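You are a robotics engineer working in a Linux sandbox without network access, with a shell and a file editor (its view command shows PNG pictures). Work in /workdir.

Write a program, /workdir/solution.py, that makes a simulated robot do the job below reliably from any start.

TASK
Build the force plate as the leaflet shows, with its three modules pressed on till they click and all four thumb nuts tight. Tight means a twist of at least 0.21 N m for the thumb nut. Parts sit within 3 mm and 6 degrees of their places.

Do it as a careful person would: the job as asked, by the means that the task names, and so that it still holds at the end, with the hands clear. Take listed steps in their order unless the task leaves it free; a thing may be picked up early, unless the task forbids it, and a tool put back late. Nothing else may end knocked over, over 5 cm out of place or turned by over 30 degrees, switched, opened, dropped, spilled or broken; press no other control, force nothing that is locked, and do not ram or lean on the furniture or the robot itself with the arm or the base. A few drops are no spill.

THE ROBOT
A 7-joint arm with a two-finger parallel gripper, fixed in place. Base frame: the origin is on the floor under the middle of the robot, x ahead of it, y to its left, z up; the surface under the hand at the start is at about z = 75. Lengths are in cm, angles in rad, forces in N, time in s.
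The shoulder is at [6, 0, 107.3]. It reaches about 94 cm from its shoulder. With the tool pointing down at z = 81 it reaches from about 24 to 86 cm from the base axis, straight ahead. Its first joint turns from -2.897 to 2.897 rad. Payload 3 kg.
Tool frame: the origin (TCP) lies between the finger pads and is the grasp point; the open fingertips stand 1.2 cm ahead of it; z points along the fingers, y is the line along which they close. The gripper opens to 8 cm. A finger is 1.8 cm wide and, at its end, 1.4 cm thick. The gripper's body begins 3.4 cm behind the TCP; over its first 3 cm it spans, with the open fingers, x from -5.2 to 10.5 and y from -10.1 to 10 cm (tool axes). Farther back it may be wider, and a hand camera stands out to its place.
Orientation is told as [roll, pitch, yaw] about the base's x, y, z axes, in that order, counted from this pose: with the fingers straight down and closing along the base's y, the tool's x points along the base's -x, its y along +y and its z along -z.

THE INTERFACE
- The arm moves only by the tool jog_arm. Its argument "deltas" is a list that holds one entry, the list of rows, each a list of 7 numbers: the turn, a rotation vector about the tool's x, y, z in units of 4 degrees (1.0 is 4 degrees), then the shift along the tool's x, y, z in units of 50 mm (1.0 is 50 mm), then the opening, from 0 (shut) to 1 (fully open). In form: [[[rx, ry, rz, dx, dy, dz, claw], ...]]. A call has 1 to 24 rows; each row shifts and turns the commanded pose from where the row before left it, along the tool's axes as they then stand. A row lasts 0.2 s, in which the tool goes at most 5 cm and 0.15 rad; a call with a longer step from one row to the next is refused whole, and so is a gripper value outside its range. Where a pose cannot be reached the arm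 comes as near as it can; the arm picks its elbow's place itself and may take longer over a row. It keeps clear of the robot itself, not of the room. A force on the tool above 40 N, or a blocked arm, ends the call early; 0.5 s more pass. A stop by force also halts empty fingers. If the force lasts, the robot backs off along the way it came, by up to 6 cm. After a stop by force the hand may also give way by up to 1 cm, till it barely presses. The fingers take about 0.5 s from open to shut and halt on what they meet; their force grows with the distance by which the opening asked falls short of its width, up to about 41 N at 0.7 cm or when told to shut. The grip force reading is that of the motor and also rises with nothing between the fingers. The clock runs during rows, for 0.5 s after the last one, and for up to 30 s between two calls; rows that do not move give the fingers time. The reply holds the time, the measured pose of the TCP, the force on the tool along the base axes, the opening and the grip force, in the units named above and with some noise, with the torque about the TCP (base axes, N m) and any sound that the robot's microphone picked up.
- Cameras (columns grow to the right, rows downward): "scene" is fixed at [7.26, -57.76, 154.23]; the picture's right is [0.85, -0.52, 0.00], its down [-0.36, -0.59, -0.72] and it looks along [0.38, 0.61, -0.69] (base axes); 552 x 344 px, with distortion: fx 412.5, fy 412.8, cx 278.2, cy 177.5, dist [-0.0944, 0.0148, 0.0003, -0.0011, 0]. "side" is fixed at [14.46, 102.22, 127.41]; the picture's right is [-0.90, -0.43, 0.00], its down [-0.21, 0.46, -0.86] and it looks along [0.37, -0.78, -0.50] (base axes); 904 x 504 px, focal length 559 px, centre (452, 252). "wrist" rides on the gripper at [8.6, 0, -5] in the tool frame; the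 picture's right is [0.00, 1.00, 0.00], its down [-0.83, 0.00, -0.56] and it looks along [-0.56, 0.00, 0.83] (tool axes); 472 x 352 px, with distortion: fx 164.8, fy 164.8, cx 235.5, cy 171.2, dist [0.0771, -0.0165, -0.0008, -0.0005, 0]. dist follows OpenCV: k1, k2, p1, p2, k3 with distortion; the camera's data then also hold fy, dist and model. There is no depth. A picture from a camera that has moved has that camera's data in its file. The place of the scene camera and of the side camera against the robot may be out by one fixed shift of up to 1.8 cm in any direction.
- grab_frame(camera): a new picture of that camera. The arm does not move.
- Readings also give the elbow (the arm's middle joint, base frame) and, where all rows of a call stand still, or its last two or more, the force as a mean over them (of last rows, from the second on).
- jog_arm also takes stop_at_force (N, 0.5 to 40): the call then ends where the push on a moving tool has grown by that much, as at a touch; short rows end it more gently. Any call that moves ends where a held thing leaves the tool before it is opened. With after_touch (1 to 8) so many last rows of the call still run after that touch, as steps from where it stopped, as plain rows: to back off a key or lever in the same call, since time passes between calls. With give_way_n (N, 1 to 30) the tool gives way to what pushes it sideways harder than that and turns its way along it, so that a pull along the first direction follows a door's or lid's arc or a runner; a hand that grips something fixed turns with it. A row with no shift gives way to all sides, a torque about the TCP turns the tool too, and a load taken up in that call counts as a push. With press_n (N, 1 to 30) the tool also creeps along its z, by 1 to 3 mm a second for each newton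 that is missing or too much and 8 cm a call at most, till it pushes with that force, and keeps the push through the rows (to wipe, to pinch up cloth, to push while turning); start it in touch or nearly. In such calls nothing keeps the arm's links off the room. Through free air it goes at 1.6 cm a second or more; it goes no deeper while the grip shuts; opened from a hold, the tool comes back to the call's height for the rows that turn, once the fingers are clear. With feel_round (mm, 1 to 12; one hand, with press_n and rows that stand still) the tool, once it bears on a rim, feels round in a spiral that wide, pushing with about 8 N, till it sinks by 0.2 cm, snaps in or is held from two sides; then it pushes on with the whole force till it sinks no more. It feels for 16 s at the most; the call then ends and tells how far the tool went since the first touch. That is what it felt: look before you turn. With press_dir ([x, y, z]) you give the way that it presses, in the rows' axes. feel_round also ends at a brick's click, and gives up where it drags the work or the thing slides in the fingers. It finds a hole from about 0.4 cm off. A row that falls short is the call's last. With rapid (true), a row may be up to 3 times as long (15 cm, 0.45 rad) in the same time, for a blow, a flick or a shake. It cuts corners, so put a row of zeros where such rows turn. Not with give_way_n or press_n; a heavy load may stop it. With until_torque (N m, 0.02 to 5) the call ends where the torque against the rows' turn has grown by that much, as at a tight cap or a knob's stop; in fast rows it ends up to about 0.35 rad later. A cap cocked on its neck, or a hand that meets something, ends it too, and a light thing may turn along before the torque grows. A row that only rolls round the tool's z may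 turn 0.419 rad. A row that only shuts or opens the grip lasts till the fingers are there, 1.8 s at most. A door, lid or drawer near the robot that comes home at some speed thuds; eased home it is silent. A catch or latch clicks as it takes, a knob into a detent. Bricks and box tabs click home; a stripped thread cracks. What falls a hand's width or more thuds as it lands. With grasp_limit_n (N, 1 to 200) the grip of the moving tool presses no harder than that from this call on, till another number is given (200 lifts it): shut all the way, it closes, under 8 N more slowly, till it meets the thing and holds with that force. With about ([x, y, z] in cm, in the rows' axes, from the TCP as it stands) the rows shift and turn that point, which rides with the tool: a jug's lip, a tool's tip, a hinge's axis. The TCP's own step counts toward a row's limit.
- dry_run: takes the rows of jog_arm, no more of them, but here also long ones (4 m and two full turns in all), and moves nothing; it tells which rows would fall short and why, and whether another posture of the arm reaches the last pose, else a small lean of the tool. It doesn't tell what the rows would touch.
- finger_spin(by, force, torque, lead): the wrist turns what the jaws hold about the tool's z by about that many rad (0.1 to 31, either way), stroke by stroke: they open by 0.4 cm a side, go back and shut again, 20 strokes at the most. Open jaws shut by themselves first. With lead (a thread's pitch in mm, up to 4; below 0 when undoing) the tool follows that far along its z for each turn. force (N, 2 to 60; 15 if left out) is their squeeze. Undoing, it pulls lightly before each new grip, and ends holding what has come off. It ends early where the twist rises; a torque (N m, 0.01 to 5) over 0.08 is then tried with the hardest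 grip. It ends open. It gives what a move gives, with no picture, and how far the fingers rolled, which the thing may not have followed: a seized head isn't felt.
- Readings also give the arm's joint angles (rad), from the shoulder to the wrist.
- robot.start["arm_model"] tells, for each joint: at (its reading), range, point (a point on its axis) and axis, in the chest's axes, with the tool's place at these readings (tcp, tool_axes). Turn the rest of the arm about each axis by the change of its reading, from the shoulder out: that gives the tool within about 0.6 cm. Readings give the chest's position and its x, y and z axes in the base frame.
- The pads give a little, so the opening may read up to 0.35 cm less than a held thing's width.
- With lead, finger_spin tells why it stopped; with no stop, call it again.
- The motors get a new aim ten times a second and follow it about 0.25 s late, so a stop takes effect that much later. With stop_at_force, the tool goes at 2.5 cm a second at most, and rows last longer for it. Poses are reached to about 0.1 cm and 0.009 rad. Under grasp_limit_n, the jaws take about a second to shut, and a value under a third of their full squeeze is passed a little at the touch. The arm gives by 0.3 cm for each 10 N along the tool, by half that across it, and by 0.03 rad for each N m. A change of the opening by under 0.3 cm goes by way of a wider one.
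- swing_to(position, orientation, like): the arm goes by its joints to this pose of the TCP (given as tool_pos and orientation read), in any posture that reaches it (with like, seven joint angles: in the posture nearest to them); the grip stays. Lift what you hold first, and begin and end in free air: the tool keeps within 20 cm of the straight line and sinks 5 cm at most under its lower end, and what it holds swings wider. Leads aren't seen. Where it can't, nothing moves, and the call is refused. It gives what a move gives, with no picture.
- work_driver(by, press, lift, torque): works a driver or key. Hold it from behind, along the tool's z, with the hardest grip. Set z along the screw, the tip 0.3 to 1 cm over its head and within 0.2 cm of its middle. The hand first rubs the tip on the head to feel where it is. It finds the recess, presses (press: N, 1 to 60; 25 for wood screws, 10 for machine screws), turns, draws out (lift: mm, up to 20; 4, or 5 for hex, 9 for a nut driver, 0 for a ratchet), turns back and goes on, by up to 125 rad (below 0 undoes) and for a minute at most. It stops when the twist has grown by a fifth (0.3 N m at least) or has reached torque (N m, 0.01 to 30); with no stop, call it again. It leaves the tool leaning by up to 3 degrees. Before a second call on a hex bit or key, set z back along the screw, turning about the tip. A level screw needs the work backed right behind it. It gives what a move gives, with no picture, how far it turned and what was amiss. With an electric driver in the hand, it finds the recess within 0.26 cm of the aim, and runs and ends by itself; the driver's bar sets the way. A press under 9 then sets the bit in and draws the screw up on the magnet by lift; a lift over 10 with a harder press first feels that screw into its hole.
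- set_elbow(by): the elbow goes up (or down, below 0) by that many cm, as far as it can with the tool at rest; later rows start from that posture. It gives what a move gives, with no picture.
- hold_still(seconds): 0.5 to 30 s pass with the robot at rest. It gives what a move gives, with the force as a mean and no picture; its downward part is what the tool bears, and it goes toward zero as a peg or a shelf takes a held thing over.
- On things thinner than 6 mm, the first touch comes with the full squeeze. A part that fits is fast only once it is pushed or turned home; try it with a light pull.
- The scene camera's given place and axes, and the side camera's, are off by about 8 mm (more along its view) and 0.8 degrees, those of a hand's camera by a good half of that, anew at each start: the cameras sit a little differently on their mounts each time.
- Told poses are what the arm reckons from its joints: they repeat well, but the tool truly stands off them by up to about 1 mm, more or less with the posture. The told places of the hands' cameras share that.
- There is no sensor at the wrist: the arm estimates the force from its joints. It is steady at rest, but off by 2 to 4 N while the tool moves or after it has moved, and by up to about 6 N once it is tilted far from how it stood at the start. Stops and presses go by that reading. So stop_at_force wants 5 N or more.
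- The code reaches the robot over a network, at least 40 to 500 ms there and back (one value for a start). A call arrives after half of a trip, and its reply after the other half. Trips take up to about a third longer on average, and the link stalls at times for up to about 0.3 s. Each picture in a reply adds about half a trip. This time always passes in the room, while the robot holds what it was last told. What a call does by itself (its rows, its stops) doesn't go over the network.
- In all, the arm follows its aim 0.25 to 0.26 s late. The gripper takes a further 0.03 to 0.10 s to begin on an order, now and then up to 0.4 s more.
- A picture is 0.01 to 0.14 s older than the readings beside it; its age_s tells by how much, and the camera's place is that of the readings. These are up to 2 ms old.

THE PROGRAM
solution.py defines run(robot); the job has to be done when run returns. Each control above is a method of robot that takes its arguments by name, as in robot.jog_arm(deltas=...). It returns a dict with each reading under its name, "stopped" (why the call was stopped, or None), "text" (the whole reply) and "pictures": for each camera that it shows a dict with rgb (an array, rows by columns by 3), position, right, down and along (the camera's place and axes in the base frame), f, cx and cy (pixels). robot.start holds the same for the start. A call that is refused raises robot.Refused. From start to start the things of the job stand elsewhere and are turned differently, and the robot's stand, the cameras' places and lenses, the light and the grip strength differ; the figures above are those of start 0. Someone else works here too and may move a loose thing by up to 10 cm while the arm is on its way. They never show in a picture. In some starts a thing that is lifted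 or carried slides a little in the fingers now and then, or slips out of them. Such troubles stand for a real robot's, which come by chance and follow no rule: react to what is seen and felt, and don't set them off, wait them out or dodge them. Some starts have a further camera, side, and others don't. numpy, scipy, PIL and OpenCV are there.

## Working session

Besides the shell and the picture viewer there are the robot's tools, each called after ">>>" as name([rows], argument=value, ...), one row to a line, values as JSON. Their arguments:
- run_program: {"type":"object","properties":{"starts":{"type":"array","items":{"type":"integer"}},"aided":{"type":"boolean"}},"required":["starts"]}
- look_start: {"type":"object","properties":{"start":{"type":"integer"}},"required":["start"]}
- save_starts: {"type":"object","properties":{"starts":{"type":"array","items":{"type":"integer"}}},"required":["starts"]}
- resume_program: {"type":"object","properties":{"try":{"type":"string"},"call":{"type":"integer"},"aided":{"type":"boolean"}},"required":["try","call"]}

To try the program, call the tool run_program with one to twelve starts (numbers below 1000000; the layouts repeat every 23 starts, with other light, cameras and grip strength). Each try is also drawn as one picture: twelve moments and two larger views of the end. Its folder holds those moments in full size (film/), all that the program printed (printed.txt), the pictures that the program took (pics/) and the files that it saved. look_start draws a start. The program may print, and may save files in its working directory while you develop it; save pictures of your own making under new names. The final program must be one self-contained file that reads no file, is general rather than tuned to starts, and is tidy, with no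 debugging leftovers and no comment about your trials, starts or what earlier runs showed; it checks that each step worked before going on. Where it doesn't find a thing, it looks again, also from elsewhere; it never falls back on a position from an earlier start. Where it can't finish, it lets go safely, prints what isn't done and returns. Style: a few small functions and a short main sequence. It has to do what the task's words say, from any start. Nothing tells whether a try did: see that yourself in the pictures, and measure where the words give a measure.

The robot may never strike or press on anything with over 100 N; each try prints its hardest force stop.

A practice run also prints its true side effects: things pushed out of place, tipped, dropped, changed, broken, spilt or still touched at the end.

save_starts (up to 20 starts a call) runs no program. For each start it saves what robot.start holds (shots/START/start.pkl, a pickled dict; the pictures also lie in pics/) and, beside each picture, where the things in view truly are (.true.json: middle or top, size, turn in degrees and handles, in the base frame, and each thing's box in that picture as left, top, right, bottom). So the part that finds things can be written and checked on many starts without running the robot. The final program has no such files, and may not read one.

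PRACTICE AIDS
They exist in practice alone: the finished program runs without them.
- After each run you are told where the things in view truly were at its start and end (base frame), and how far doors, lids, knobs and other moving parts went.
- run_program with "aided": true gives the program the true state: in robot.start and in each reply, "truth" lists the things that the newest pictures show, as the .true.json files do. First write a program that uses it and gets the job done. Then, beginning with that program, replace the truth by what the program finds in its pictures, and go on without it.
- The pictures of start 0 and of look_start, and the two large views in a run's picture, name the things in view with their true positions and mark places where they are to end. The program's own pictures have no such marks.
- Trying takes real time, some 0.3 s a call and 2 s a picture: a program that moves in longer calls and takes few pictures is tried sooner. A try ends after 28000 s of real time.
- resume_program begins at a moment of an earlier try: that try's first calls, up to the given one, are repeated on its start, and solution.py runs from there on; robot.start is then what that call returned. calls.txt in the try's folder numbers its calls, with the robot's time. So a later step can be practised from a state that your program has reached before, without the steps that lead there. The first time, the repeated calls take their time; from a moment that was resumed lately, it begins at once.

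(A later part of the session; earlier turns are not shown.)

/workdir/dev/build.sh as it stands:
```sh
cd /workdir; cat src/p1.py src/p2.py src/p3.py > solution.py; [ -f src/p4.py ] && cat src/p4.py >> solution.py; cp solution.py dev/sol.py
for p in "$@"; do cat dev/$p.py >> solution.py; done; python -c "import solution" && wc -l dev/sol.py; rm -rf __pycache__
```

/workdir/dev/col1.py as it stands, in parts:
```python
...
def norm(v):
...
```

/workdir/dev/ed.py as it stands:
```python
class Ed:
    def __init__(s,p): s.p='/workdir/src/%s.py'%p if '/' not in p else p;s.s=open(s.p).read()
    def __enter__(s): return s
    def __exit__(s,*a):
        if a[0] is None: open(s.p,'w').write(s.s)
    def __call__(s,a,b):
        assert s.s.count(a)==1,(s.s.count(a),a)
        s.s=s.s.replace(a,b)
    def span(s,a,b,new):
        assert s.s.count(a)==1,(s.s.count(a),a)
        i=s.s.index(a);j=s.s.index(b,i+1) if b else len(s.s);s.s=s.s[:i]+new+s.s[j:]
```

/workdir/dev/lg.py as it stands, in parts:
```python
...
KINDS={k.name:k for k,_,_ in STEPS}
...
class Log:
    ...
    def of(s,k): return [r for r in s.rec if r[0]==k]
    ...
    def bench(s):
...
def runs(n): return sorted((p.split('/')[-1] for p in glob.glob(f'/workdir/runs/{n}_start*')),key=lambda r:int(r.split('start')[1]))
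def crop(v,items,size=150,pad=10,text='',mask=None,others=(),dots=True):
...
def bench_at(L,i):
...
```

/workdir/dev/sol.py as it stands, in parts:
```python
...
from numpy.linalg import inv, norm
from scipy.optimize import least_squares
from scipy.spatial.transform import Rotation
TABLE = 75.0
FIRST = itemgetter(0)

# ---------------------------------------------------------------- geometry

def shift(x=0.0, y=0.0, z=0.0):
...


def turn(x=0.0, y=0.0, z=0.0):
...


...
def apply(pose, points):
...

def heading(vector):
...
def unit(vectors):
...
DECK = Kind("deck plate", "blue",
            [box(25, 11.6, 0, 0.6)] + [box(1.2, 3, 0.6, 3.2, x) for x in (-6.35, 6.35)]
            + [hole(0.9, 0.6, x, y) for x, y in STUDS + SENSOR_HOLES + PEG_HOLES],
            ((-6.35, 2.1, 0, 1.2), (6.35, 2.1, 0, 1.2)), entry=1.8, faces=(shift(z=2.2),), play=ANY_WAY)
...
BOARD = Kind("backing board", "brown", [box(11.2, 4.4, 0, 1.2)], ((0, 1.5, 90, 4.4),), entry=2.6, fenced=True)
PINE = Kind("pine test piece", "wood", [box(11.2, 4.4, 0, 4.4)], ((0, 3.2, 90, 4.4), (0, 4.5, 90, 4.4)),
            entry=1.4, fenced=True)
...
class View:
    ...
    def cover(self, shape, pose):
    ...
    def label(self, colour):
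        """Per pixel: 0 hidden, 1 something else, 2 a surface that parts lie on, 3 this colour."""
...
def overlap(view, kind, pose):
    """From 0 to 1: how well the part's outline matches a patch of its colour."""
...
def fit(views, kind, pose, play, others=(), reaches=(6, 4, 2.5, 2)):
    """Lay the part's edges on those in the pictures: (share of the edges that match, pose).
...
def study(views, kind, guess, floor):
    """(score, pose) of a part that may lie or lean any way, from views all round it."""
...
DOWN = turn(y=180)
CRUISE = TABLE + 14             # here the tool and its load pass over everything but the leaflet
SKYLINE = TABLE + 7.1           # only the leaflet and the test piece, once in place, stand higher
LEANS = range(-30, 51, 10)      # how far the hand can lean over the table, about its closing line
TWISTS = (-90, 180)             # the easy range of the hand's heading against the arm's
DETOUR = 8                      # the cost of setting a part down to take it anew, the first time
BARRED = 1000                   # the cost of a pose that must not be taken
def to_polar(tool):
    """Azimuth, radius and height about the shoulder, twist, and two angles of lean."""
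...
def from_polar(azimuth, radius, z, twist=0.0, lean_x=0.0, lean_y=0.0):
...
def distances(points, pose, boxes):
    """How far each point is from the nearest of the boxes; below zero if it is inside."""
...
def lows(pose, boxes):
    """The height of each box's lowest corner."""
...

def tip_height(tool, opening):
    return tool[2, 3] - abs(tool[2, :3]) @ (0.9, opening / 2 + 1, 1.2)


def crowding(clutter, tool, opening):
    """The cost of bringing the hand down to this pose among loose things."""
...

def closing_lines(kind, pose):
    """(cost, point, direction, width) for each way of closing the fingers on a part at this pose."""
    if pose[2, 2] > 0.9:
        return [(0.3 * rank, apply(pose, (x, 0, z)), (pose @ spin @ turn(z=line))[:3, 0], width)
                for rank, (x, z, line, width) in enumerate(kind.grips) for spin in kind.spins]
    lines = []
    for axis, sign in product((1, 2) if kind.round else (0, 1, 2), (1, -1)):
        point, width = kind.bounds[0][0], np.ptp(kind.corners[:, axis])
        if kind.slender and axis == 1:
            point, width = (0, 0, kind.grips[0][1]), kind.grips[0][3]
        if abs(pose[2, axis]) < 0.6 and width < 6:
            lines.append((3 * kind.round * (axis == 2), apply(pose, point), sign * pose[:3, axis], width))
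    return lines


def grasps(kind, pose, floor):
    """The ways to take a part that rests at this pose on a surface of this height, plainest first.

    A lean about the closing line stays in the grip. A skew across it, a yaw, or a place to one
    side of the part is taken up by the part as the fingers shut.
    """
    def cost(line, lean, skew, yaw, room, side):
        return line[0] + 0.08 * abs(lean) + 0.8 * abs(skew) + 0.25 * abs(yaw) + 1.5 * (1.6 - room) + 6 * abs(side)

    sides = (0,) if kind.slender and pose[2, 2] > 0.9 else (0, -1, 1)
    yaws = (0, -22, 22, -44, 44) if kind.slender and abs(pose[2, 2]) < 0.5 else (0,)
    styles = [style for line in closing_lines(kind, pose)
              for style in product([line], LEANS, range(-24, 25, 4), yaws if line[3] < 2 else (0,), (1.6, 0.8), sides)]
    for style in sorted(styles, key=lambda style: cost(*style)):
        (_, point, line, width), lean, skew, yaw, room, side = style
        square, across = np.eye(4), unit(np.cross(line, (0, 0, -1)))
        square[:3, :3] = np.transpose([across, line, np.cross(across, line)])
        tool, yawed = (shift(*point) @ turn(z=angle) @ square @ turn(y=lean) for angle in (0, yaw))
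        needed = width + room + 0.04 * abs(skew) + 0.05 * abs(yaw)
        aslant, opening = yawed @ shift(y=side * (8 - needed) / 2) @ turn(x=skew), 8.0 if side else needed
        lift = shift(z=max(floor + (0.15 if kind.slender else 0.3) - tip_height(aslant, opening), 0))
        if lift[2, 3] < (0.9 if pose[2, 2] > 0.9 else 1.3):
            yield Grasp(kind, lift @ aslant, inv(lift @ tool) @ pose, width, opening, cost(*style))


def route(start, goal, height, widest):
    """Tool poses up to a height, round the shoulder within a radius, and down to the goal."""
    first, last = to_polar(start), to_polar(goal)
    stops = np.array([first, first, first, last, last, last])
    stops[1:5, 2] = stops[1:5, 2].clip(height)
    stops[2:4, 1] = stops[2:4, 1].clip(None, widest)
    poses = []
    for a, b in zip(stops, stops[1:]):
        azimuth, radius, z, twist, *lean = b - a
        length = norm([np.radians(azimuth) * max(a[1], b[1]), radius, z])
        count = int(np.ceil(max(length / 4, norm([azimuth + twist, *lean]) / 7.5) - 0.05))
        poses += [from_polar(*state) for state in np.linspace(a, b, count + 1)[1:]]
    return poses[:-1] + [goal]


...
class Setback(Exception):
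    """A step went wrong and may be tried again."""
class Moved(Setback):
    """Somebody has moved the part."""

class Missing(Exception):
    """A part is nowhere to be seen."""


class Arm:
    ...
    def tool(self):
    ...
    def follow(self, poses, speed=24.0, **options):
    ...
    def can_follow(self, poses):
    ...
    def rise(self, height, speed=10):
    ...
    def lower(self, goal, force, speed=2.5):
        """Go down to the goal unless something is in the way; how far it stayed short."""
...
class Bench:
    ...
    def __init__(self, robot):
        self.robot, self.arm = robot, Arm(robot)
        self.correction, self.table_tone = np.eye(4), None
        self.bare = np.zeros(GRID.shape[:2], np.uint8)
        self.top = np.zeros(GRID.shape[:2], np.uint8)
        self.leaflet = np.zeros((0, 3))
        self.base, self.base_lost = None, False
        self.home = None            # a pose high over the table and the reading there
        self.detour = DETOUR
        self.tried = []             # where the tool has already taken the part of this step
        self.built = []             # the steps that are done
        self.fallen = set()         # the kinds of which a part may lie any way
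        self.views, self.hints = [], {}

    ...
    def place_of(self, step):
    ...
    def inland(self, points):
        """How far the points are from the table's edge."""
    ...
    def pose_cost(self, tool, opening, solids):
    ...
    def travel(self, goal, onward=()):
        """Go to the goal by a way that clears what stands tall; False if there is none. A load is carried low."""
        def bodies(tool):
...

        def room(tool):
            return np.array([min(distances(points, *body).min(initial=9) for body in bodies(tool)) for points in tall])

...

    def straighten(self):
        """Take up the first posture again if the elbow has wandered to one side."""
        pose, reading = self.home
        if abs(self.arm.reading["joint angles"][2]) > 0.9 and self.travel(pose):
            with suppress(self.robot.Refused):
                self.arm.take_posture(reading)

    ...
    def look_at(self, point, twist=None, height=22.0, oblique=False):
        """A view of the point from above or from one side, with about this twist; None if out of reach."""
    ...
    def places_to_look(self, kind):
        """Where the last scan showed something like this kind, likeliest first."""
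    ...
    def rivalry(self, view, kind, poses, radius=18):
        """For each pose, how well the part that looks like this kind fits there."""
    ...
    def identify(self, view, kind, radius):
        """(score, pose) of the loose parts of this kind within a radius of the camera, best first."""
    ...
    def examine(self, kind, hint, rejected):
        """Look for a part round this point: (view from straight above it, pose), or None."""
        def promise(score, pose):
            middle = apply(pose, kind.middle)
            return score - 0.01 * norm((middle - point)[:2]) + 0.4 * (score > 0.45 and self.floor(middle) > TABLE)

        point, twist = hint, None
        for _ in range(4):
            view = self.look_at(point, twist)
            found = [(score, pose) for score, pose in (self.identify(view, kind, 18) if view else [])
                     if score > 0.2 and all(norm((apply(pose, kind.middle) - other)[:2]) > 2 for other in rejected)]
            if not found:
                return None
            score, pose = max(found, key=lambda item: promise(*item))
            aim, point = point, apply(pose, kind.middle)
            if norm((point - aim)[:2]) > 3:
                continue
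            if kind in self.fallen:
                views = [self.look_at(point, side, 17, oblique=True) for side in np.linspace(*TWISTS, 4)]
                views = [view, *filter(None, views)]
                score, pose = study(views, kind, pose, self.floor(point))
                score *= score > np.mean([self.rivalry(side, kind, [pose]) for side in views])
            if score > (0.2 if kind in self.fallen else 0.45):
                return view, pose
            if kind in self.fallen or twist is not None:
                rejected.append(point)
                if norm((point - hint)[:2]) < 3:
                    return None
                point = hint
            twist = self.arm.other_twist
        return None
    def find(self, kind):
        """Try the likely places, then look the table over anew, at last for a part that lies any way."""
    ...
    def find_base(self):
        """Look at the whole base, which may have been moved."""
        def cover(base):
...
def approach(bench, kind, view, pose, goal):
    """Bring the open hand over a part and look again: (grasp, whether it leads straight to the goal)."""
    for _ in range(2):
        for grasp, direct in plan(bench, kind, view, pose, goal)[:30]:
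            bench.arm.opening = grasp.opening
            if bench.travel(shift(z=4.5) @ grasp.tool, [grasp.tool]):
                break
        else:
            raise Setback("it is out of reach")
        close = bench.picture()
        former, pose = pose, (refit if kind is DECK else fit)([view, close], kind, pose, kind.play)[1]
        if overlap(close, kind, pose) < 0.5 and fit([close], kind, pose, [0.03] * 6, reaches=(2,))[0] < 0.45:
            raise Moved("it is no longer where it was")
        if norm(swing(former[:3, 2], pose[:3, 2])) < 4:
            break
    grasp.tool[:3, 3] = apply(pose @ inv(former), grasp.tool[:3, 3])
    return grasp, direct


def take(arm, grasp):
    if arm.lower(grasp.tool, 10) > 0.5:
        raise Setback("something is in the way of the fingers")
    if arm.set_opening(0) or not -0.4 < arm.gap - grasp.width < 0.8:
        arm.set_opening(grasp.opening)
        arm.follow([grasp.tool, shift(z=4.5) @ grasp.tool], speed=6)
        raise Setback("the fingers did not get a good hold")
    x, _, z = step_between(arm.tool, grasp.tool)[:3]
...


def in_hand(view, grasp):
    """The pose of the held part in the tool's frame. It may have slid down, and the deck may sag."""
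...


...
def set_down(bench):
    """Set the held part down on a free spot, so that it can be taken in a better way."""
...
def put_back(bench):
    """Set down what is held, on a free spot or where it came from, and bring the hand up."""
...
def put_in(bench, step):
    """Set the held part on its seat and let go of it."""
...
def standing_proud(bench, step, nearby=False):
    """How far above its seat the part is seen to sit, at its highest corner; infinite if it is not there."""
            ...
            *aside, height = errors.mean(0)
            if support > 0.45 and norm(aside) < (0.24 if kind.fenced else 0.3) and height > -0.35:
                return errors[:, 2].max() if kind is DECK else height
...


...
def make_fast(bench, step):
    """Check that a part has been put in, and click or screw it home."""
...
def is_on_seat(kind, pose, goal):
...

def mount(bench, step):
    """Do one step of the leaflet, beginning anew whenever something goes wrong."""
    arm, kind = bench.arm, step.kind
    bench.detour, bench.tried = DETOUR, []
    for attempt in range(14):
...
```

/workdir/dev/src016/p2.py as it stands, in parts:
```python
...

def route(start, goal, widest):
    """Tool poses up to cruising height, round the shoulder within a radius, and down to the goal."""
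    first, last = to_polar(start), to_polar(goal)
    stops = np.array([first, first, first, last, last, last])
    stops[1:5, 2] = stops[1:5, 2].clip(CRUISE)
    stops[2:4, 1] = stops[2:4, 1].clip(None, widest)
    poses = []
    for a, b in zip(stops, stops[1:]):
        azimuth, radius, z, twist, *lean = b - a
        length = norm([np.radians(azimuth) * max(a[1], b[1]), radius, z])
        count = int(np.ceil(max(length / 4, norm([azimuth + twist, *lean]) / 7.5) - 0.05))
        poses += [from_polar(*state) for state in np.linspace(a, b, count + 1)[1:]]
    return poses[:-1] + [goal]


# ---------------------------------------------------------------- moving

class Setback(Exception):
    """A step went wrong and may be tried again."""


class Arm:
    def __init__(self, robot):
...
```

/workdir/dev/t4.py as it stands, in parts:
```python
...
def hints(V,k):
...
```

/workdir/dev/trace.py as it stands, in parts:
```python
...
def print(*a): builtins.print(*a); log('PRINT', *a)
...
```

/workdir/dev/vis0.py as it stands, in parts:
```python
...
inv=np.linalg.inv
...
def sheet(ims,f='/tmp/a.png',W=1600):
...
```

View /tmp/a.png

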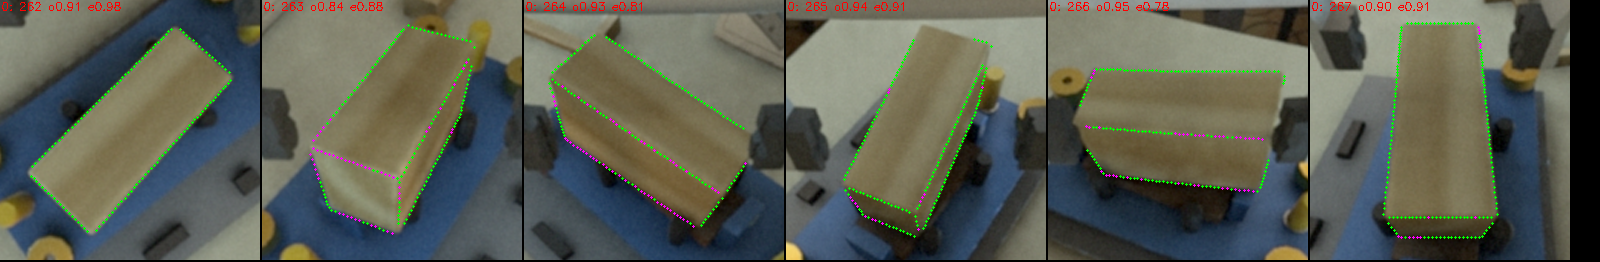

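```bash
cd /workdir/dev; export OMP_NUM_THREADS=1; cat > /tmp/e.py <<'E'
from ed import Ed
with Ed('p1') as e:
    e('from scipy.optimize import','from scipy.ndimage import maximum_filter1d\nfrom scipy.optimize import')
with Ed('p2') as e:
    e('''CRUISE = TABLE + 14             # here the tool and its load pass over everything but the leaflet
SKYLINE = TABLE + 7.1           # only the leaflet and the test piece, once in place, stand higher
''','''CRUISE = TABLE + 14             # the least height at which the empty hand travels
SKYLINE = TABLE + 5.2           # no loose part stands higher
''')
    e('''def tip_height(tool''','''def headroom(pose, boxes, solids):
    """How far the boxes are above the loose parts, and above the solid points under or beside them."""
    reach = norm(boxes[1] @ abs(pose[:2, :3].T), axis=1) + 2
    near = norm((solids[:, None] - apply(pose, boxes[0]))[..., :2], axis=2) < reach
    return (lows(pose, boxes) - (solids[:, 2:] * near).max(0, initial=SKYLINE)).min()


def tip_height(tool''')
    e.span('def closing_lines','def grasps','''def is_upright(kind, pose):
    return pose[2, 2] > (0.5 if kind is DECK else 0.9)


def closing_lines(kind, pose):
    """(cost, point, direction, width) for each way of closing the fingers on a part at this pose."""
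    if is_upright(kind, pose):
        return [(0.3 * rank, apply(pose, (x, 0, z)), (pose @ spin @ turn(z=line))[:3, 0], width)
                for rank, (x, z, line, width) in enumerate(kind.grips) for spin in kind.spins]
    lines = []
    for axis in (1, 2) if kind.round else (0, 1, 2):
        point, width = kind.bounds[0][0], np.ptp(kind.corners[:, axis])
        if kind.slender and axis == 1:
            point, width = (0, 0, kind.grips[0][1]), kind.grips[0][3]
        ways = [(pose @ spin)[:3, axis] for spin in kind.spins] if pose[2, 2] < -0.9 else np.outer((1, -1), pose[:3, axis])
        if abs(pose[2, axis]) < 0.6 and width < 6:
            lines += [(3 * kind.round * (axis == 2), apply(pose, point), way, width) for way in ways]
    return lines


''')
    e('''    sides = (0,) if kind.slender and pose[2, 2] > 0.9 else (0, -1, 1)
''','''    upright, top = is_upright(kind, pose), apply(pose, kind.corners)[:, 2].max()
    sides = (0,) if kind.slender and upright else (0, -1, 1)
''')
    e('unit(np.cross(line, (0, 0, -1)))','unit(np.cross(pose[:3, 2] if upright else (0, 0, 1), line))')
    e('''        if lift[2, 3] < (0.9 if pose[2, 2] > 0.9 else 1.3):
''','''        bite = top - point[2] + 1.2 - lift[2, 3] - width / 2 * np.radians(abs(skew))
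        if lift[2, 3] < (0.9 if upright else 1.3) and bite > 0.35:
''')
    e.span('def route(','# ------','''def route(start, goal, widest):
    """Tool poses from the start round the shoulder, within a radius, to the goal."""
    stops = np.repeat([to_polar(start), to_polar(goal)], 2, axis=0)
    stops[1:3, 1] = stops[1:3, 1].clip(None, widest)
    poses = []
    for a, b in zip(stops, stops[1:]):
        azimuth, radius, z, twist, *lean = b - a
        length = norm([np.radians(azimuth) * max(a[1], b[1]), radius, z])
        count = int(np.ceil(max(length / 4, norm([azimuth + twist, *lean]) / 7.5) - 0.05))
        poses += [from_polar(*state) for state in np.linspace(a, b, count + 1)[1:]]
    return [start, *poses[:-1], goal]


def arched(poses, heights):
    """The route in one arch: straight up, over these least heights, and straight down at its end."""
    z = np.r_[poses[0][2, 3], heights, poses[-1][2, 3]]
    z = np.minimum(np.maximum.accumulate(z), np.maximum.accumulate(z[::-1])[::-1])
    poses = [shift(z=height - pose[2, 3]) @ pose for pose, height in zip([poses[0], *poses, poses[-1]], z)]
    return [pose for last, pose in zip(poses, poses[1:]) if not np.allclose(last, pose)] or poses[-1:]


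''')
    e('''class Missing(''','''class Cramped(Setback):
    """The fingers cannot take the part where it lies."""


class Missing(''')
with Ed('p3') as e:
    e('''        self.built = [] ''','''        self.unseen = []            # where it could not be seen from just above the grasp
        self.built = [] ''')
    e.span('        def room(tool):','    def straighten','''        def least_height(tool):
            return tool[2, 3] - min(headroom(*body, solids) for body in bodies(tool)) + (0.7 if load else 4)

        def room(tool):
            return min(distances(self.leaflet, *body).min(initial=9) for body in bodies(tool))

        arm, load, solids = self.arm, self.arm.load, self.solids()
        needed = min(room(arm.tool) - 0.3, room(goal) - 0.3, 2.5)
        farthest = max(to_polar(arm.tool)[1], to_polar(goal)[1])
        for widest in [farthest] + [radius for radius in (64, 54, 44) if radius < farthest]:
            poses = route(arm.tool, goal, widest)
            heights = maximum_filter1d([least_height(pose) for pose in poses], 3)
            poses = arched(poses, heights if load else np.maximum(heights, [pose[2, 3] for pose in poses]).clip(CRUISE))
            if all(room(pose) > needed for pose in poses) and arm.can_follow(poses + list(onward)):
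                if arm.follow(poses, speed=11 if load else 24):
                    raise Setback("the arm was stopped on its way")
                return True
        return False

''')
    e.span('        point, twist = hint, None','            if score > (0.2','''        def candidates(view):
            return [(score, pose) for score, pose in (self.identify(view, kind, 18) if view else [])
                    if score > 0.2 and all(norm((apply(pose, kind.middle) - other)[:2]) > 2 for other in rejected)]

        point, twist = hint, None
        for _ in range(4):
            view = self.look_at(point, twist)
            found = candidates(view)
            if view and not found and kind in self.fallen:
                found = candidates(self.look_at(point, oblique=True))
            if not found:
                return None
            score, pose = max(found, key=lambda item: promise(*item))
            aim, point = point, apply(pose, kind.middle)
            if norm((point - aim)[:2]) > 3:
                continue
            if kind in self.fallen:
                height = 20 if kind in (DECK, PINE) else 17
                views = [self.look_at(point, side, height, oblique=True) for side in np.linspace(*TWISTS, 4)]
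                views = [view, *filter(None, views)]
                score, pose = study(views, kind, pose, self.floor(point))
                score *= score > np.mean([self.rivalry(side, kind, [pose]) for side in views])
''')
    e.s+='''

def shoves(bench, kind, view, pose):
    """(start, end) of the ways for the shut fingers to push a part into the open, best first."""
    solids, clutter, middle = bench.solids(), bench.clutter(view, kind, pose), apply(pose, kind.middle)
    corners, floor, options = apply(pose, kind.corners), bench.floor(middle), []
    walls = np.vstack([clutter, solids[solids[:, 2] > floor + 0.3], bench.leaflet]) * (1, 1, 0) + middle * (0, 0, 1)
    for way in heading(pose[:, 1]) + np.arange(0, 360, 22.5):
        ahead = turn(z=way)[:3, 0]
        room = np.array([distances(walls - step * ahead, pose, kind.bounds) for step in (2, 4, 6)])
        end, start = middle + 6 * ahead, middle - (((middle - corners) @ ahead).max() + 2) * ahead
        outcome = (np.log1p((4 - room[-1]).clip(0).sum()) - 10 * room.min(initial=-0.2)
                   + 0.5 * max(15 - bench.inland(end), 0) + 0.1 * abs(to_polar(shift(*end))[1] - 58))
        for twist, lean, tip in product(range(0, 360, 90), (0, -20, 20), (floor + 0.35, corners[:, 2].max() - 0.6)):
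            hand = turn(z=way + twist) @ DOWN @ turn(y=lean)
            tools = [shift(*(start + step * ahead)[:2], tip - tip_height(hand, 0)) @ hand for step in (0, 3.5, 7)]
            cost = max(bench.pose_cost(tool, 0, solids) + crowding(clutter, tool, 0) for tool in tools)
            options.append((outcome + cost + 0.03 * abs(lean) + tip - floor, tools[::2]))
    return [tools for cost, tools in sorted(options, key=FIRST) if cost < BARRED]
'''
with Ed('p4') as e:
    e('raise Setback("it is out of reach")','raise Cramped("it is out of reach")')
    e('raise Setback("something is in','raise Cramped("something is in')
    e('raise Setback("the fingers did','raise Cramped("the fingers did')
    e('''            raise Moved("it is no longer where it was")
''','''            if any(norm(former[:3, 3] - point) < 1 for point in bench.unseen):
                return grasp, direct
            bench.unseen.append(former[:3, 3])
            raise Moved("it is not seen where it was")
''')
    e('''def in_hand(''','''def shove(bench, kind, view, pose):
    """Gently push a part that cannot be taken where it lies into the open."""
    arm = bench.arm
    arm.opening = 0
    for start, end in shoves(bench, kind, view, pose)[:20]:
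        if bench.travel(shift(z=4.5) @ start, [start, end]):
            if arm.lower(start, 8) < 0.5:
                arm.follow([end], speed=2.5, stop_at_force=10)
            return arm.rise(5)


def in_hand(''')
    e('''            if support > 0.45 and norm(aside) <''','''            patch = view.label(kind.colour)[view.cover(kind.shape[:1], found)]
            present = support > 0.45 and (patch == 3).sum() > 0.18 * (patch > 0).sum()
            if present and norm(aside) <''')
    e.span('    bench.detour, bench.tried = DETOUR, []','def run','''    bench.detour, bench.tried, bench.unseen, balks = DETOUR, [], [], 0
    for attempt in range(20):
        try:
            over_seat = attempt and norm((arm.tool - bench.place_of(step))[:2, 3]) < 3 and not arm.load
            if attempt:
                put_back(bench)
                bench.places_to_look(kind).insert(0, np.r_[arm.tool[:2, 3], TABLE])
            if bench.base_lost or kind is DECK:
                bench.find_base()
            if over_seat and standing_proud(bench, step) < kind.perch:
                bench.hints[kind].pop(0)
                return make_fast(bench, step)
            view, pose = bench.find(kind)
            if balks > 1:
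                balks = 0
                shove(bench, kind, view, pose)
            elif is_on_seat(kind, pose, bench.place_of(step)) or fetch(bench, step, view, pose):
                return make_fast(bench, step)
        except Setback as trouble:
            print(f"{kind.name}: {trouble}; trying again")
            balks = balks + 1 if isinstance(trouble, Cramped) else 0
            if not isinstance(trouble, Moved):
                bench.fallen.add(kind)
    raise Setback(f"the {kind.name} could not be put in place")


''')
    e('''def mount(''','''def fetch(bench, step, view, pose):
    """Take a part and put it in; False if it had to be set down on the way, to be taken anew."""
    grasp, direct = approach(bench, step.kind, view, pose, bench.place_of(step))
    bench.tried.append(grasp.tool)
    take(bench.arm, grasp)
    if direct:
        put_in(bench, step)
    else:
        set_down(bench)
    return direct


def mount(''')
E
PYTHONPATH=. python /tmp/e.py; bash build.sh; cat t45.py
```

```text
1605 dev/sol.py
# replan all logged plans; show those that are hard or changed
from lg import *
from multiprocessing import Pool
def one(run):
    L=Log(run);out=[];old=re.findall(r'^PLAN .*',open(f'../runs/{run}/out.txt').read(),re.M);tt=0
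    for (_,i,name,T,bare,top),o in zip(L.of('plan'),old):
        b=bench_at(L,i);b.bare,b.top=bare,top;k=KINDS[name];st=STEPS[len(b.built)]
        c0=float(re.search(r'cost (\S+)',o)[1]) if 'cost' in o else 99
        if c0<5 and 'STAGE' not in o or run.endswith('73') and k is NUT: continue
        S=[r for r in L.of('study') if r[1]+r[2]-1==i];t=time.time()
        r=plan(b,k,L.view(S[0][1] if S else i),T,b.place_of(st));t=time.time()-t;tt+=t
        if not r: out.append(f'{run} {i} {name} NONE');continue
        g,d=r[0]
        if abs(g.cost-c0)>2.5 or d==('STAGE' in o): out.append('%s/%d %s c%.0f%s>%.0f%s %s o%.1f w%.1f %.0fs'%(run[9:],i,name.split()[-1],c0,'S'*('STAGE' in o),g.cost,'S'*(not d),np.int32(to_polar(g.tool)).tolist(),g.opening,g.width,t))
    return out
if __name__=='__main__': print('\n'.join(sum(Pool(2).map(one,sum((runs(a) for a in sys.argv[1:]),[]),1),[])))
```

```bash
cd /workdir/dev; export OMP_NUM_THREADS=1; time python t45.py 025 023 | awk '{k=$2 substr($1,1,2); c[k]++; if(c[k]<4)print}'; cat t41.py
```

```text
Still running in the background as job /tmp/bash_jobs.1000/6d67154756df (pid 11302).
```

```bash
cat /tmp/bash_jobs.1000/6d67154756df/std{out,err}
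```

```text
29/145 sensor c24>4S [58, 62, 80, 72, 0, 0] o3.2 w1.6 17s
74/278 peg c16>0S [90, 75, 76, 60, 0, 0] o3.0 w1.4 9s
75/189 peg c15S>4S [51, 60, 80, 67, 27, -11] o3.0 w1.4 27s
76/88 nut c4S>1S [51, 67, 76, 1, 0, 9] o4.5 w2.9 18s
76/148 nut c12S>1S [43, 60, 76, 112, 0, 0] o4.5 w2.9 22s
76/154 nut c3S>14S [43, 60, 76, 71, 27, -12] o3.9 w2.9 19s
025_start76 292 backing board NONE
025_start76 298 backing board NONE
025_start76 304 backing board NONE
025_start76 310 backing board NONE
025_start76 316 backing board NONE
025_start76 322 backing board NONE
025_start76 328 backing board NONE
025_start76 334 backing board NONE
025_start76 340 backing board NONE
025_start76 346 backing board NONE
025_start76 352 backing board NONE
77/133 nut c10S>4S [20, 47, 80, 65, 27, -12] o4.5 w2.9 14s
79/252 board c21>15 [31, 57, 82, 54, 9, -16] o8.0 w4.4 2s
81/97 sensor c19>0S [-2, 48, 76, 61, 0, 0] o3.2 w1.6 17s
82/65 plate c99>0 [62, 61, 79, 48, -20, 17] o2.8 w1.2 0s
82/72 plate c99>0 [62, 61, 79, 48, -20, 17] o2.8 w1.2 0s
82/79 plate c99>0 [62, 61, 79, 48, -20, 17] o2.8 w1.2 0s
51/69 nut c7S>3S [46, 82, 76, 150, -9, -17] o4.5 w2.9 7s
51/118 piece c45>10 [54, 82, 79, 79, 8, -9] o6.3 w4.4 1s
53/92 peg c13>6 [6, 55, 76, -68, 46, 18] o3.0 w1.4 4s
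54/37 module c6>0 [47, 35, 76, 70, 0, 0] o5.2 w3.6 0s
62/99 module c2S>5 [4, 26, 77, -105, -28, 8] o6.8 w5.2 1s
63/49 ring c5S>10S [1, 85, 77, -107, 40, -32] o5.0 w3.4 22s
63/50 ring c9S>4S [1, 85, 77, 51, 14, -29] o5.0 w3.4 15s
63/91 sensor c13>6S [14, 63, 76, 28, -9, 17] o3.2 w1.6 18s
65/86 sensor c29S>19S [29, 64, 77, -10, 11, 18] o6.3 w4.2 15s
65/92 sensor c29S>16S [30, 64, 76, -76, 0, 0] o3.6 w1.6 14s
65/98 sensor c31S>16S [30, 64, 76, -76, 0, 0] o3.6 w1.6 16s
70/108 sensor c42S>15S [37, 64, 76, 111, 0, 0] o5.5 w1.6 19s
70/146 peg c13S>6S [38, 74, 76, 29, 0, 0] o4.1 w1.4 13s
72/37 ring c46>46S [24, 86, 77, 204, 26, -43] o8.0 w3.4 6s
72/232 piece c10>0 [85, 48, 79, 65, 0, 0] o6.0 w4.4 0s
# candidates of study with their terms, for all logged studies
from lg import *
import sol
from multiprocessing import Pool
def cands(V,k,g,f):
    C=[];_fit=sol.fit
    def spy(*a,**kw):
        r=_fit(*a,**kw);C.append(r);return r
    sol.fit=spy;t=time.time();r=study(V,k,g,f);t=time.time()-t;sol.fit=_fit
    return r,[(e,np.mean([overlap(v,k,T) for v in V]),np.mean(hollows(V,k,T) or .5),k.lowest(T)-f,norm(k.settling(T)),T) for e,T in C],t
def one(run):
    L=Log(run);out=[]
    for j,(_,i,n,name,g,f,old) in enumerate(L.of('study')):
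        if len(sys.argv)>1 and not any(a in name for a in sys.argv[1:]): continue
        k=KINDS[name];out.append((run,i,n,name,f,old,*cands([L.view(i+m) for m in range(n)],k,g,f)))
    return out
if __name__=='__main__':
    R=sum(Pool(2).map(one,runs('019')+runs('023'),1),[]);pickle.dump(R,open('/tmp/S.pkl','wb'))
    for run,i,n,name,f,(s0,T0),(s,T),C,t in R:
        k=KINDS[name];d=norm(swing(T0[:3,2],T[:3,2]))
        print(run[:3],run[9:],i,name.split()[-1],'%.2f>%.2f'%(s0,s),'up %.1f>%.1f'%(T0[2,2],T[2,2]),'low %.1f'%(k.lowest(T)-f),'*'*int(d>15),end=' | ')

real	11m40.427s
user	22m57.900s
sys	0m0.939s
```

```bash
cd /workdir/dev; export OMP_NUM_THREADS=1; cat > t54.py <<'E'
from lg import *
ims=[]
for run in runs('019')+runs('023')+runs('025'):
    L=Log(run);seen=[]
    for j,(_,i,n,name,g,f,(s,T)) in enumerate(L.of('study')):
        if s>.33 or any(norm(T[:3,3]-p)<1.5 for p in seen): continue
        seen.append(T[:3,3]);k=KINDS[name];V=[L.view(i+m) for m in range(n)]
        o=np.array([overlap(v,k,T) for v in V]);e=np.array([fit([v],k,T,[.03]*6,reaches=(2,))[0] for v in V])
        ims.append(crop(V[0],[(k,T)],size=160,pad=14,text='%s %s %.2f %.2f'%(run[9:],name.split()[-1][:4],s,np.sort(o*e)[-3:].mean())))
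sheet(ims)
L=Log('025_start76')
for i in (292,304):
    _,_,name,T,bare,top=[r for r in L.of('plan') if r[1]==i][0];b=bench_at(L,i);t=time.time()
    r=shoves(b,BOARD,L.view(i-4),T);print(len(r),time.time()-t,(inv(b.base)@T)[:3,3].round(1))
    for s,e in r[:3]: print((inv(b.base)@s)[:3,3].round(1),(inv(b.base)@e)[:3,3].round(1),to_polar(s).round())
E
rm -f /tmp/a.png; python t54.py
```

```text
44 4.014391899108887 [-16.9   0.6   0. ]
[-15.8  -7.3   2.1] [-16.8  -0.4   2.1] [ 77.  57.  77.  67. -18.   8.]
[-15.8  -7.3   1.8] [-16.8  -0.4   1.8] [ 77.  57.  77.  67. -18.   8.]
[-15.8  -7.3   1.9] [-16.8  -0.4   1.9] [  77.   57.   77. -113.   -0.    0.]
21 4.009168386459351 [-15.7   1.2   0.2]
[-15.8   8.8   1.8] [-15.8   1.8   1.8] [ 70.  71.  77.  65. -18.   8.]
[-15.8   8.8   2.3] [-15.8   1.8   2.3] [ 70.  71.  77.  65. -18.   8.]
[-15.8  -6.4   2.3] [-15.8   0.6   2.3] [ 76.  58.  77.  59. -17.  10.]
```

View /tmp/a.png

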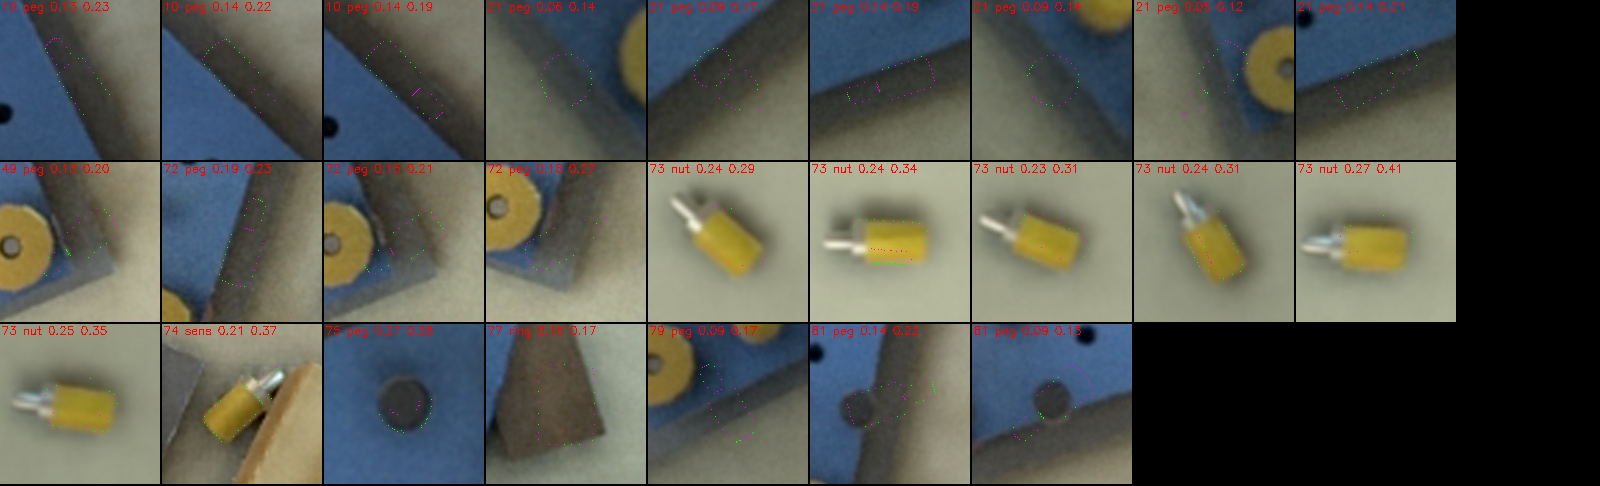

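```bash
cd /workdir; wc -l src/*.py; cat dev/build.sh; cat dev/trace.py; cat dev/stress.py; cat dev/smoke.py; cat dev/skip.py
```

```text
  616 src/p1.py
  296 src/p2.py
  413 src/p3.py
  280 src/p4.py
 1605 total
cd /workdir; cat src/p1.py src/p2.py src/p3.py > solution.py; [ -f src/p4.py ] && cat src/p4.py >> solution.py; cp solution.py dev/sol.py
for p in "$@"; do cat dev/$p.py >> solution.py; done; python -c "import solution" && wc -l dev/sol.py; rm -rf __pycache__


import builtins, pickle, time, traceback
_out = open('out.txt', 'w', buffering=1); _pk = open('log.pkl', 'wb'); _N = [0, 0]; _T0 = time.time(); _tag = ['']
def log(*a): builtins.print(*a, file=_out)
def print(*a): builtins.print(*a); log('PRINT', *a)
def P(T): return '%s %s' % (T[:3, 3].round(2).tolist(), Rotation.from_matrix(T[:3, :3]).as_euler('xyz', degrees=True).round(1).tolist())
_STD = {'stopped','text','time_s','tool_pos','orientation','contact_force','torque','finger_gap','grip_force','joint angles','elbow',"joints allow a turn about the tool's z of",'chest position','chest axes','pictures','truth'}
class Spy:
    def __init__(s, r):
        s.r = r; s.start = r.start; s.Refused = r.Refused; s.truth = None
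        if 'tool_pos' not in s.start: s.start = r.hold_still(seconds=.5)
        s.last = s.start
    def __getattr__(s, name):
        def call(**kw):
            t = time.time(); L = getattr(s.r, name)(**kw); d = kw.pop('deltas', [[]])[0]; _N[0] += 1; t = '(%.1fs)' % (time.time() - t); kw.pop('press_dir', 0)
            if name == 'grab_frame':
                p = dict(L['pictures']['wrist']); p['png'] = cv2.imencode('.png', p.pop('rgb'))[1]; s.truth = L.get('truth')
                pickle.dump(('pic', s.last['finger_gap'], p, s.truth, _tag[0]), _pk); _pk.flush(); log(' #%d PIC' % _N[0], _N[1], t); _N[1] += 1
            elif name == 'dry_run':
                log(' #%d dry' % _N[0], str(L.get('would fall short', ''))[:150], t)
            else:
                s.last = L
                log(' #%d' % _N[0], len(d), kw or '', L['time_s'], L['tool_pos'], L['orientation'], 'F', L['contact_force'], 'T', L['torque'], 'g', L['finger_gap'], L['grip_force'], 'q', np.round(L['joint angles'], 1).tolist()[2:],
                    (L['stopped'] or '').split('; the comm')[0].replace('the force on the tool changed by as much as was asked', 'FORCE'), {k: v for k, v in L.items() if k not in _STD and not k.startswith(('stop', 'mean'))} or '', t)
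            return L
        return call
def keep(*a): pickle.dump(a, _pk); _pk.flush()
def safe(f, *a, **k):
    try: f(*a, **k)
    except Exception as e: log('HOOK ERROR', repr(e))
def wrap(owner, name, after=None, before=None):
    f = owner[name] if isinstance(owner, dict) else getattr(owner, name)
    def g(*a, **k):
        if before: safe(before, *a, **k)
        r = f(*a, **k)
        if after: safe(after, r, *a, **k)
        return r
    owner.__setitem__(name, g) if isinstance(owner, dict) else setattr(owner, name, g)
G = globals()
wrap(Bench, 'survey', lambda r, b: (log('SURVEY', P(b.base), step_between(np.eye(4), b.correction).round(2), b.table_tone), keep('survey', b.correction, b.table_tone, b.base, b.leaflet)))
wrap(G, 'find_leaflet', lambda r, *a: log('LEAFLET', r[0], P(r[1])))
wrap(Bench, 'scan', lambda r, b, o: keep('scan', b.top, b.bare), lambda b, o: (log('SCAN', o), _tag.__setitem__(0, 'scan')))
wrap(Bench, 'examine', lambda r, b, k, p, *a: log('FOUND', k.name, r and P(r[1])), lambda b, k, p, *a: (log('EXAMINE', k.name, np.round(p, 1), 'real %.0f' % (time.time() - _T0)), _tag.__setitem__(0, k.name)))
wrap(Bench, 'identify', lambda r, b, v, k, rad: rad < 30 and log('  ident', [(round(float(s), 2), apply(T, k.middle).round(1).tolist()) for s, T in r[:3]]))
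wrap(G, 'plan', lambda r, b, k, v, T, g: (keep('plan', _N[1] - 1, k.name, T, b.bare, b.top), [log('PLAN', k.name, len(r), 'cost %.1f' % q.cost, to_polar(q.tool).round(1).tolist(), 'open', round(q.opening, 1), '' if st else 'STAGE') for q, st in r[:1]] or log('PLAN NONE', k.name)))

def S(a, b): return step_between(a, b).round(2).tolist()
_fits = []
wrap(G, 'fit', lambda r, *a, **k: _fits.append(round(float(r[0]), 2)))
_clear = lambda *a, **k: _fits.clear()
wrap(G, 'in_hand', lambda r, v, g: (log('HELD', g.kind.name, 'sup', _fits[0], max(_fits), 'move', (r - g.held)[:3, 3].round(2).tolist(), S(inv(r), inv(g.held))[3:]), keep('held', _N[1] - 1, g.kind.name, g.held, r)), _clear)
_b0 = [0]
wrap(Bench, 'locate', lambda r, b, v, h, *a: (log('HOST', h.name, _fits, S(_b0[0] @ HOSTS[h], r)), keep('host', _N[1] - 1, h.name, r, len(b.built))), lambda b, *a: (_clear(), _b0.__setitem__(0, b.base)))
wrap(G, 'standing_proud', lambda r, b, s, **k: (log('PROUD', s.kind.name, round(r, 2), _fits[2:]), keep('proud', _N[1] - 1, len(b.built), b.base)))
wrap(G, 'study', lambda r, V, k, g, f: (log('STUDY', k.name, len(V), 'score %.2f' % r[0], P(r[1]), 'low %.2f' % (k.lowest(r[1]) - f)), keep('study', _N[1] - len(V), len(V), k.name, g, f, r)))
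wrap(G, 'work_in', lambda r, a, k, g: log('WORKED', k.name, '%.2f' % r, S(g, a.tool)))
wrap(Arm, 'lower', lambda r, *a, **k: log('  short %.2f' % r))
for _n in ('mount', 'approach', 'put_in', 'set_down', 'put_back', 'press_home', 'tighten', 'start_thread'):
    wrap(G, _n, None, lambda b, *a, _n=_n: (log(_n.upper(), len(b.built), getattr(a[0], 'kind', a[0]).name if a else '', 't', b.arm.reading['time_s'], 'real %.0f' % (time.time() - _T0), 'call', _N[0]),
         _n == 'mount' and keep('state', _N[0], len(b.built), b.base, {k.name: list(v) for k, v in b.hints.items()})))
_run = run
def run(robot):
    try: _run(Spy(robot))
    except Exception: print(traceback.format_exc()[-900:])
    log('END real %.0f' % (time.time() - _T0))

_rng = []; _dropped = set(); _put_in = put_in
def put_in(bench, step):
    if not _rng: _rng.append(np.random.default_rng(int(abs(bench.base[0, 3] * 1e4 + bench.table_tone[0] * 1e4))))
    rng, arm, n = _rng[0], bench.arm, len(bench.built)
    count = sum(s.kind is step.kind for s in STEPS)
    if n not in _dropped and rng.random() < {1: .4, 2: .4, 4: .28}[count]:
        _dropped.add(n)
        _follow = arm.follow
        def cut(poses, *a, **k):
            del arm.follow
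            stop = int(len(poses) * rng.random() ** .6) + 1
            _follow(poses[:max(stop - 1, 1)], *a, **k); log('STRESS DROP', step.kind.name, stop, len(poses))
            arm.opening = min(arm.gap + 1.2, 8); arm.load = None
            _follow(poses[stop - 1:stop + 1], *a, **k); raise Setback('it was let go')
        arm.follow = cut
    _dropped.add(n)
    return _put_in(bench, step)

STEPS[:] = STEPS[:2]
_st = Bench.straighten
def _straighten(b):
    if b.built and not hasattr(b, 'did'):
        b.did = 1; b.arm.reading = dict(b.arm.reading, **{'joint angles': [1] * 7})
    _st(b)
Bench.straighten = _straighten

_mount = mount; _fails = []
def mount(bench, step):
    try: _mount(bench, step)
    except (Setback, Missing) as e:
        print('FAILED', len(bench.built), step.kind.name, e)
        _fails.append(step)
        if step.kind is DECK or len(_fails) > 3: raise Setback('too many failures')
        with suppress(Setback): put_back(bench)
```

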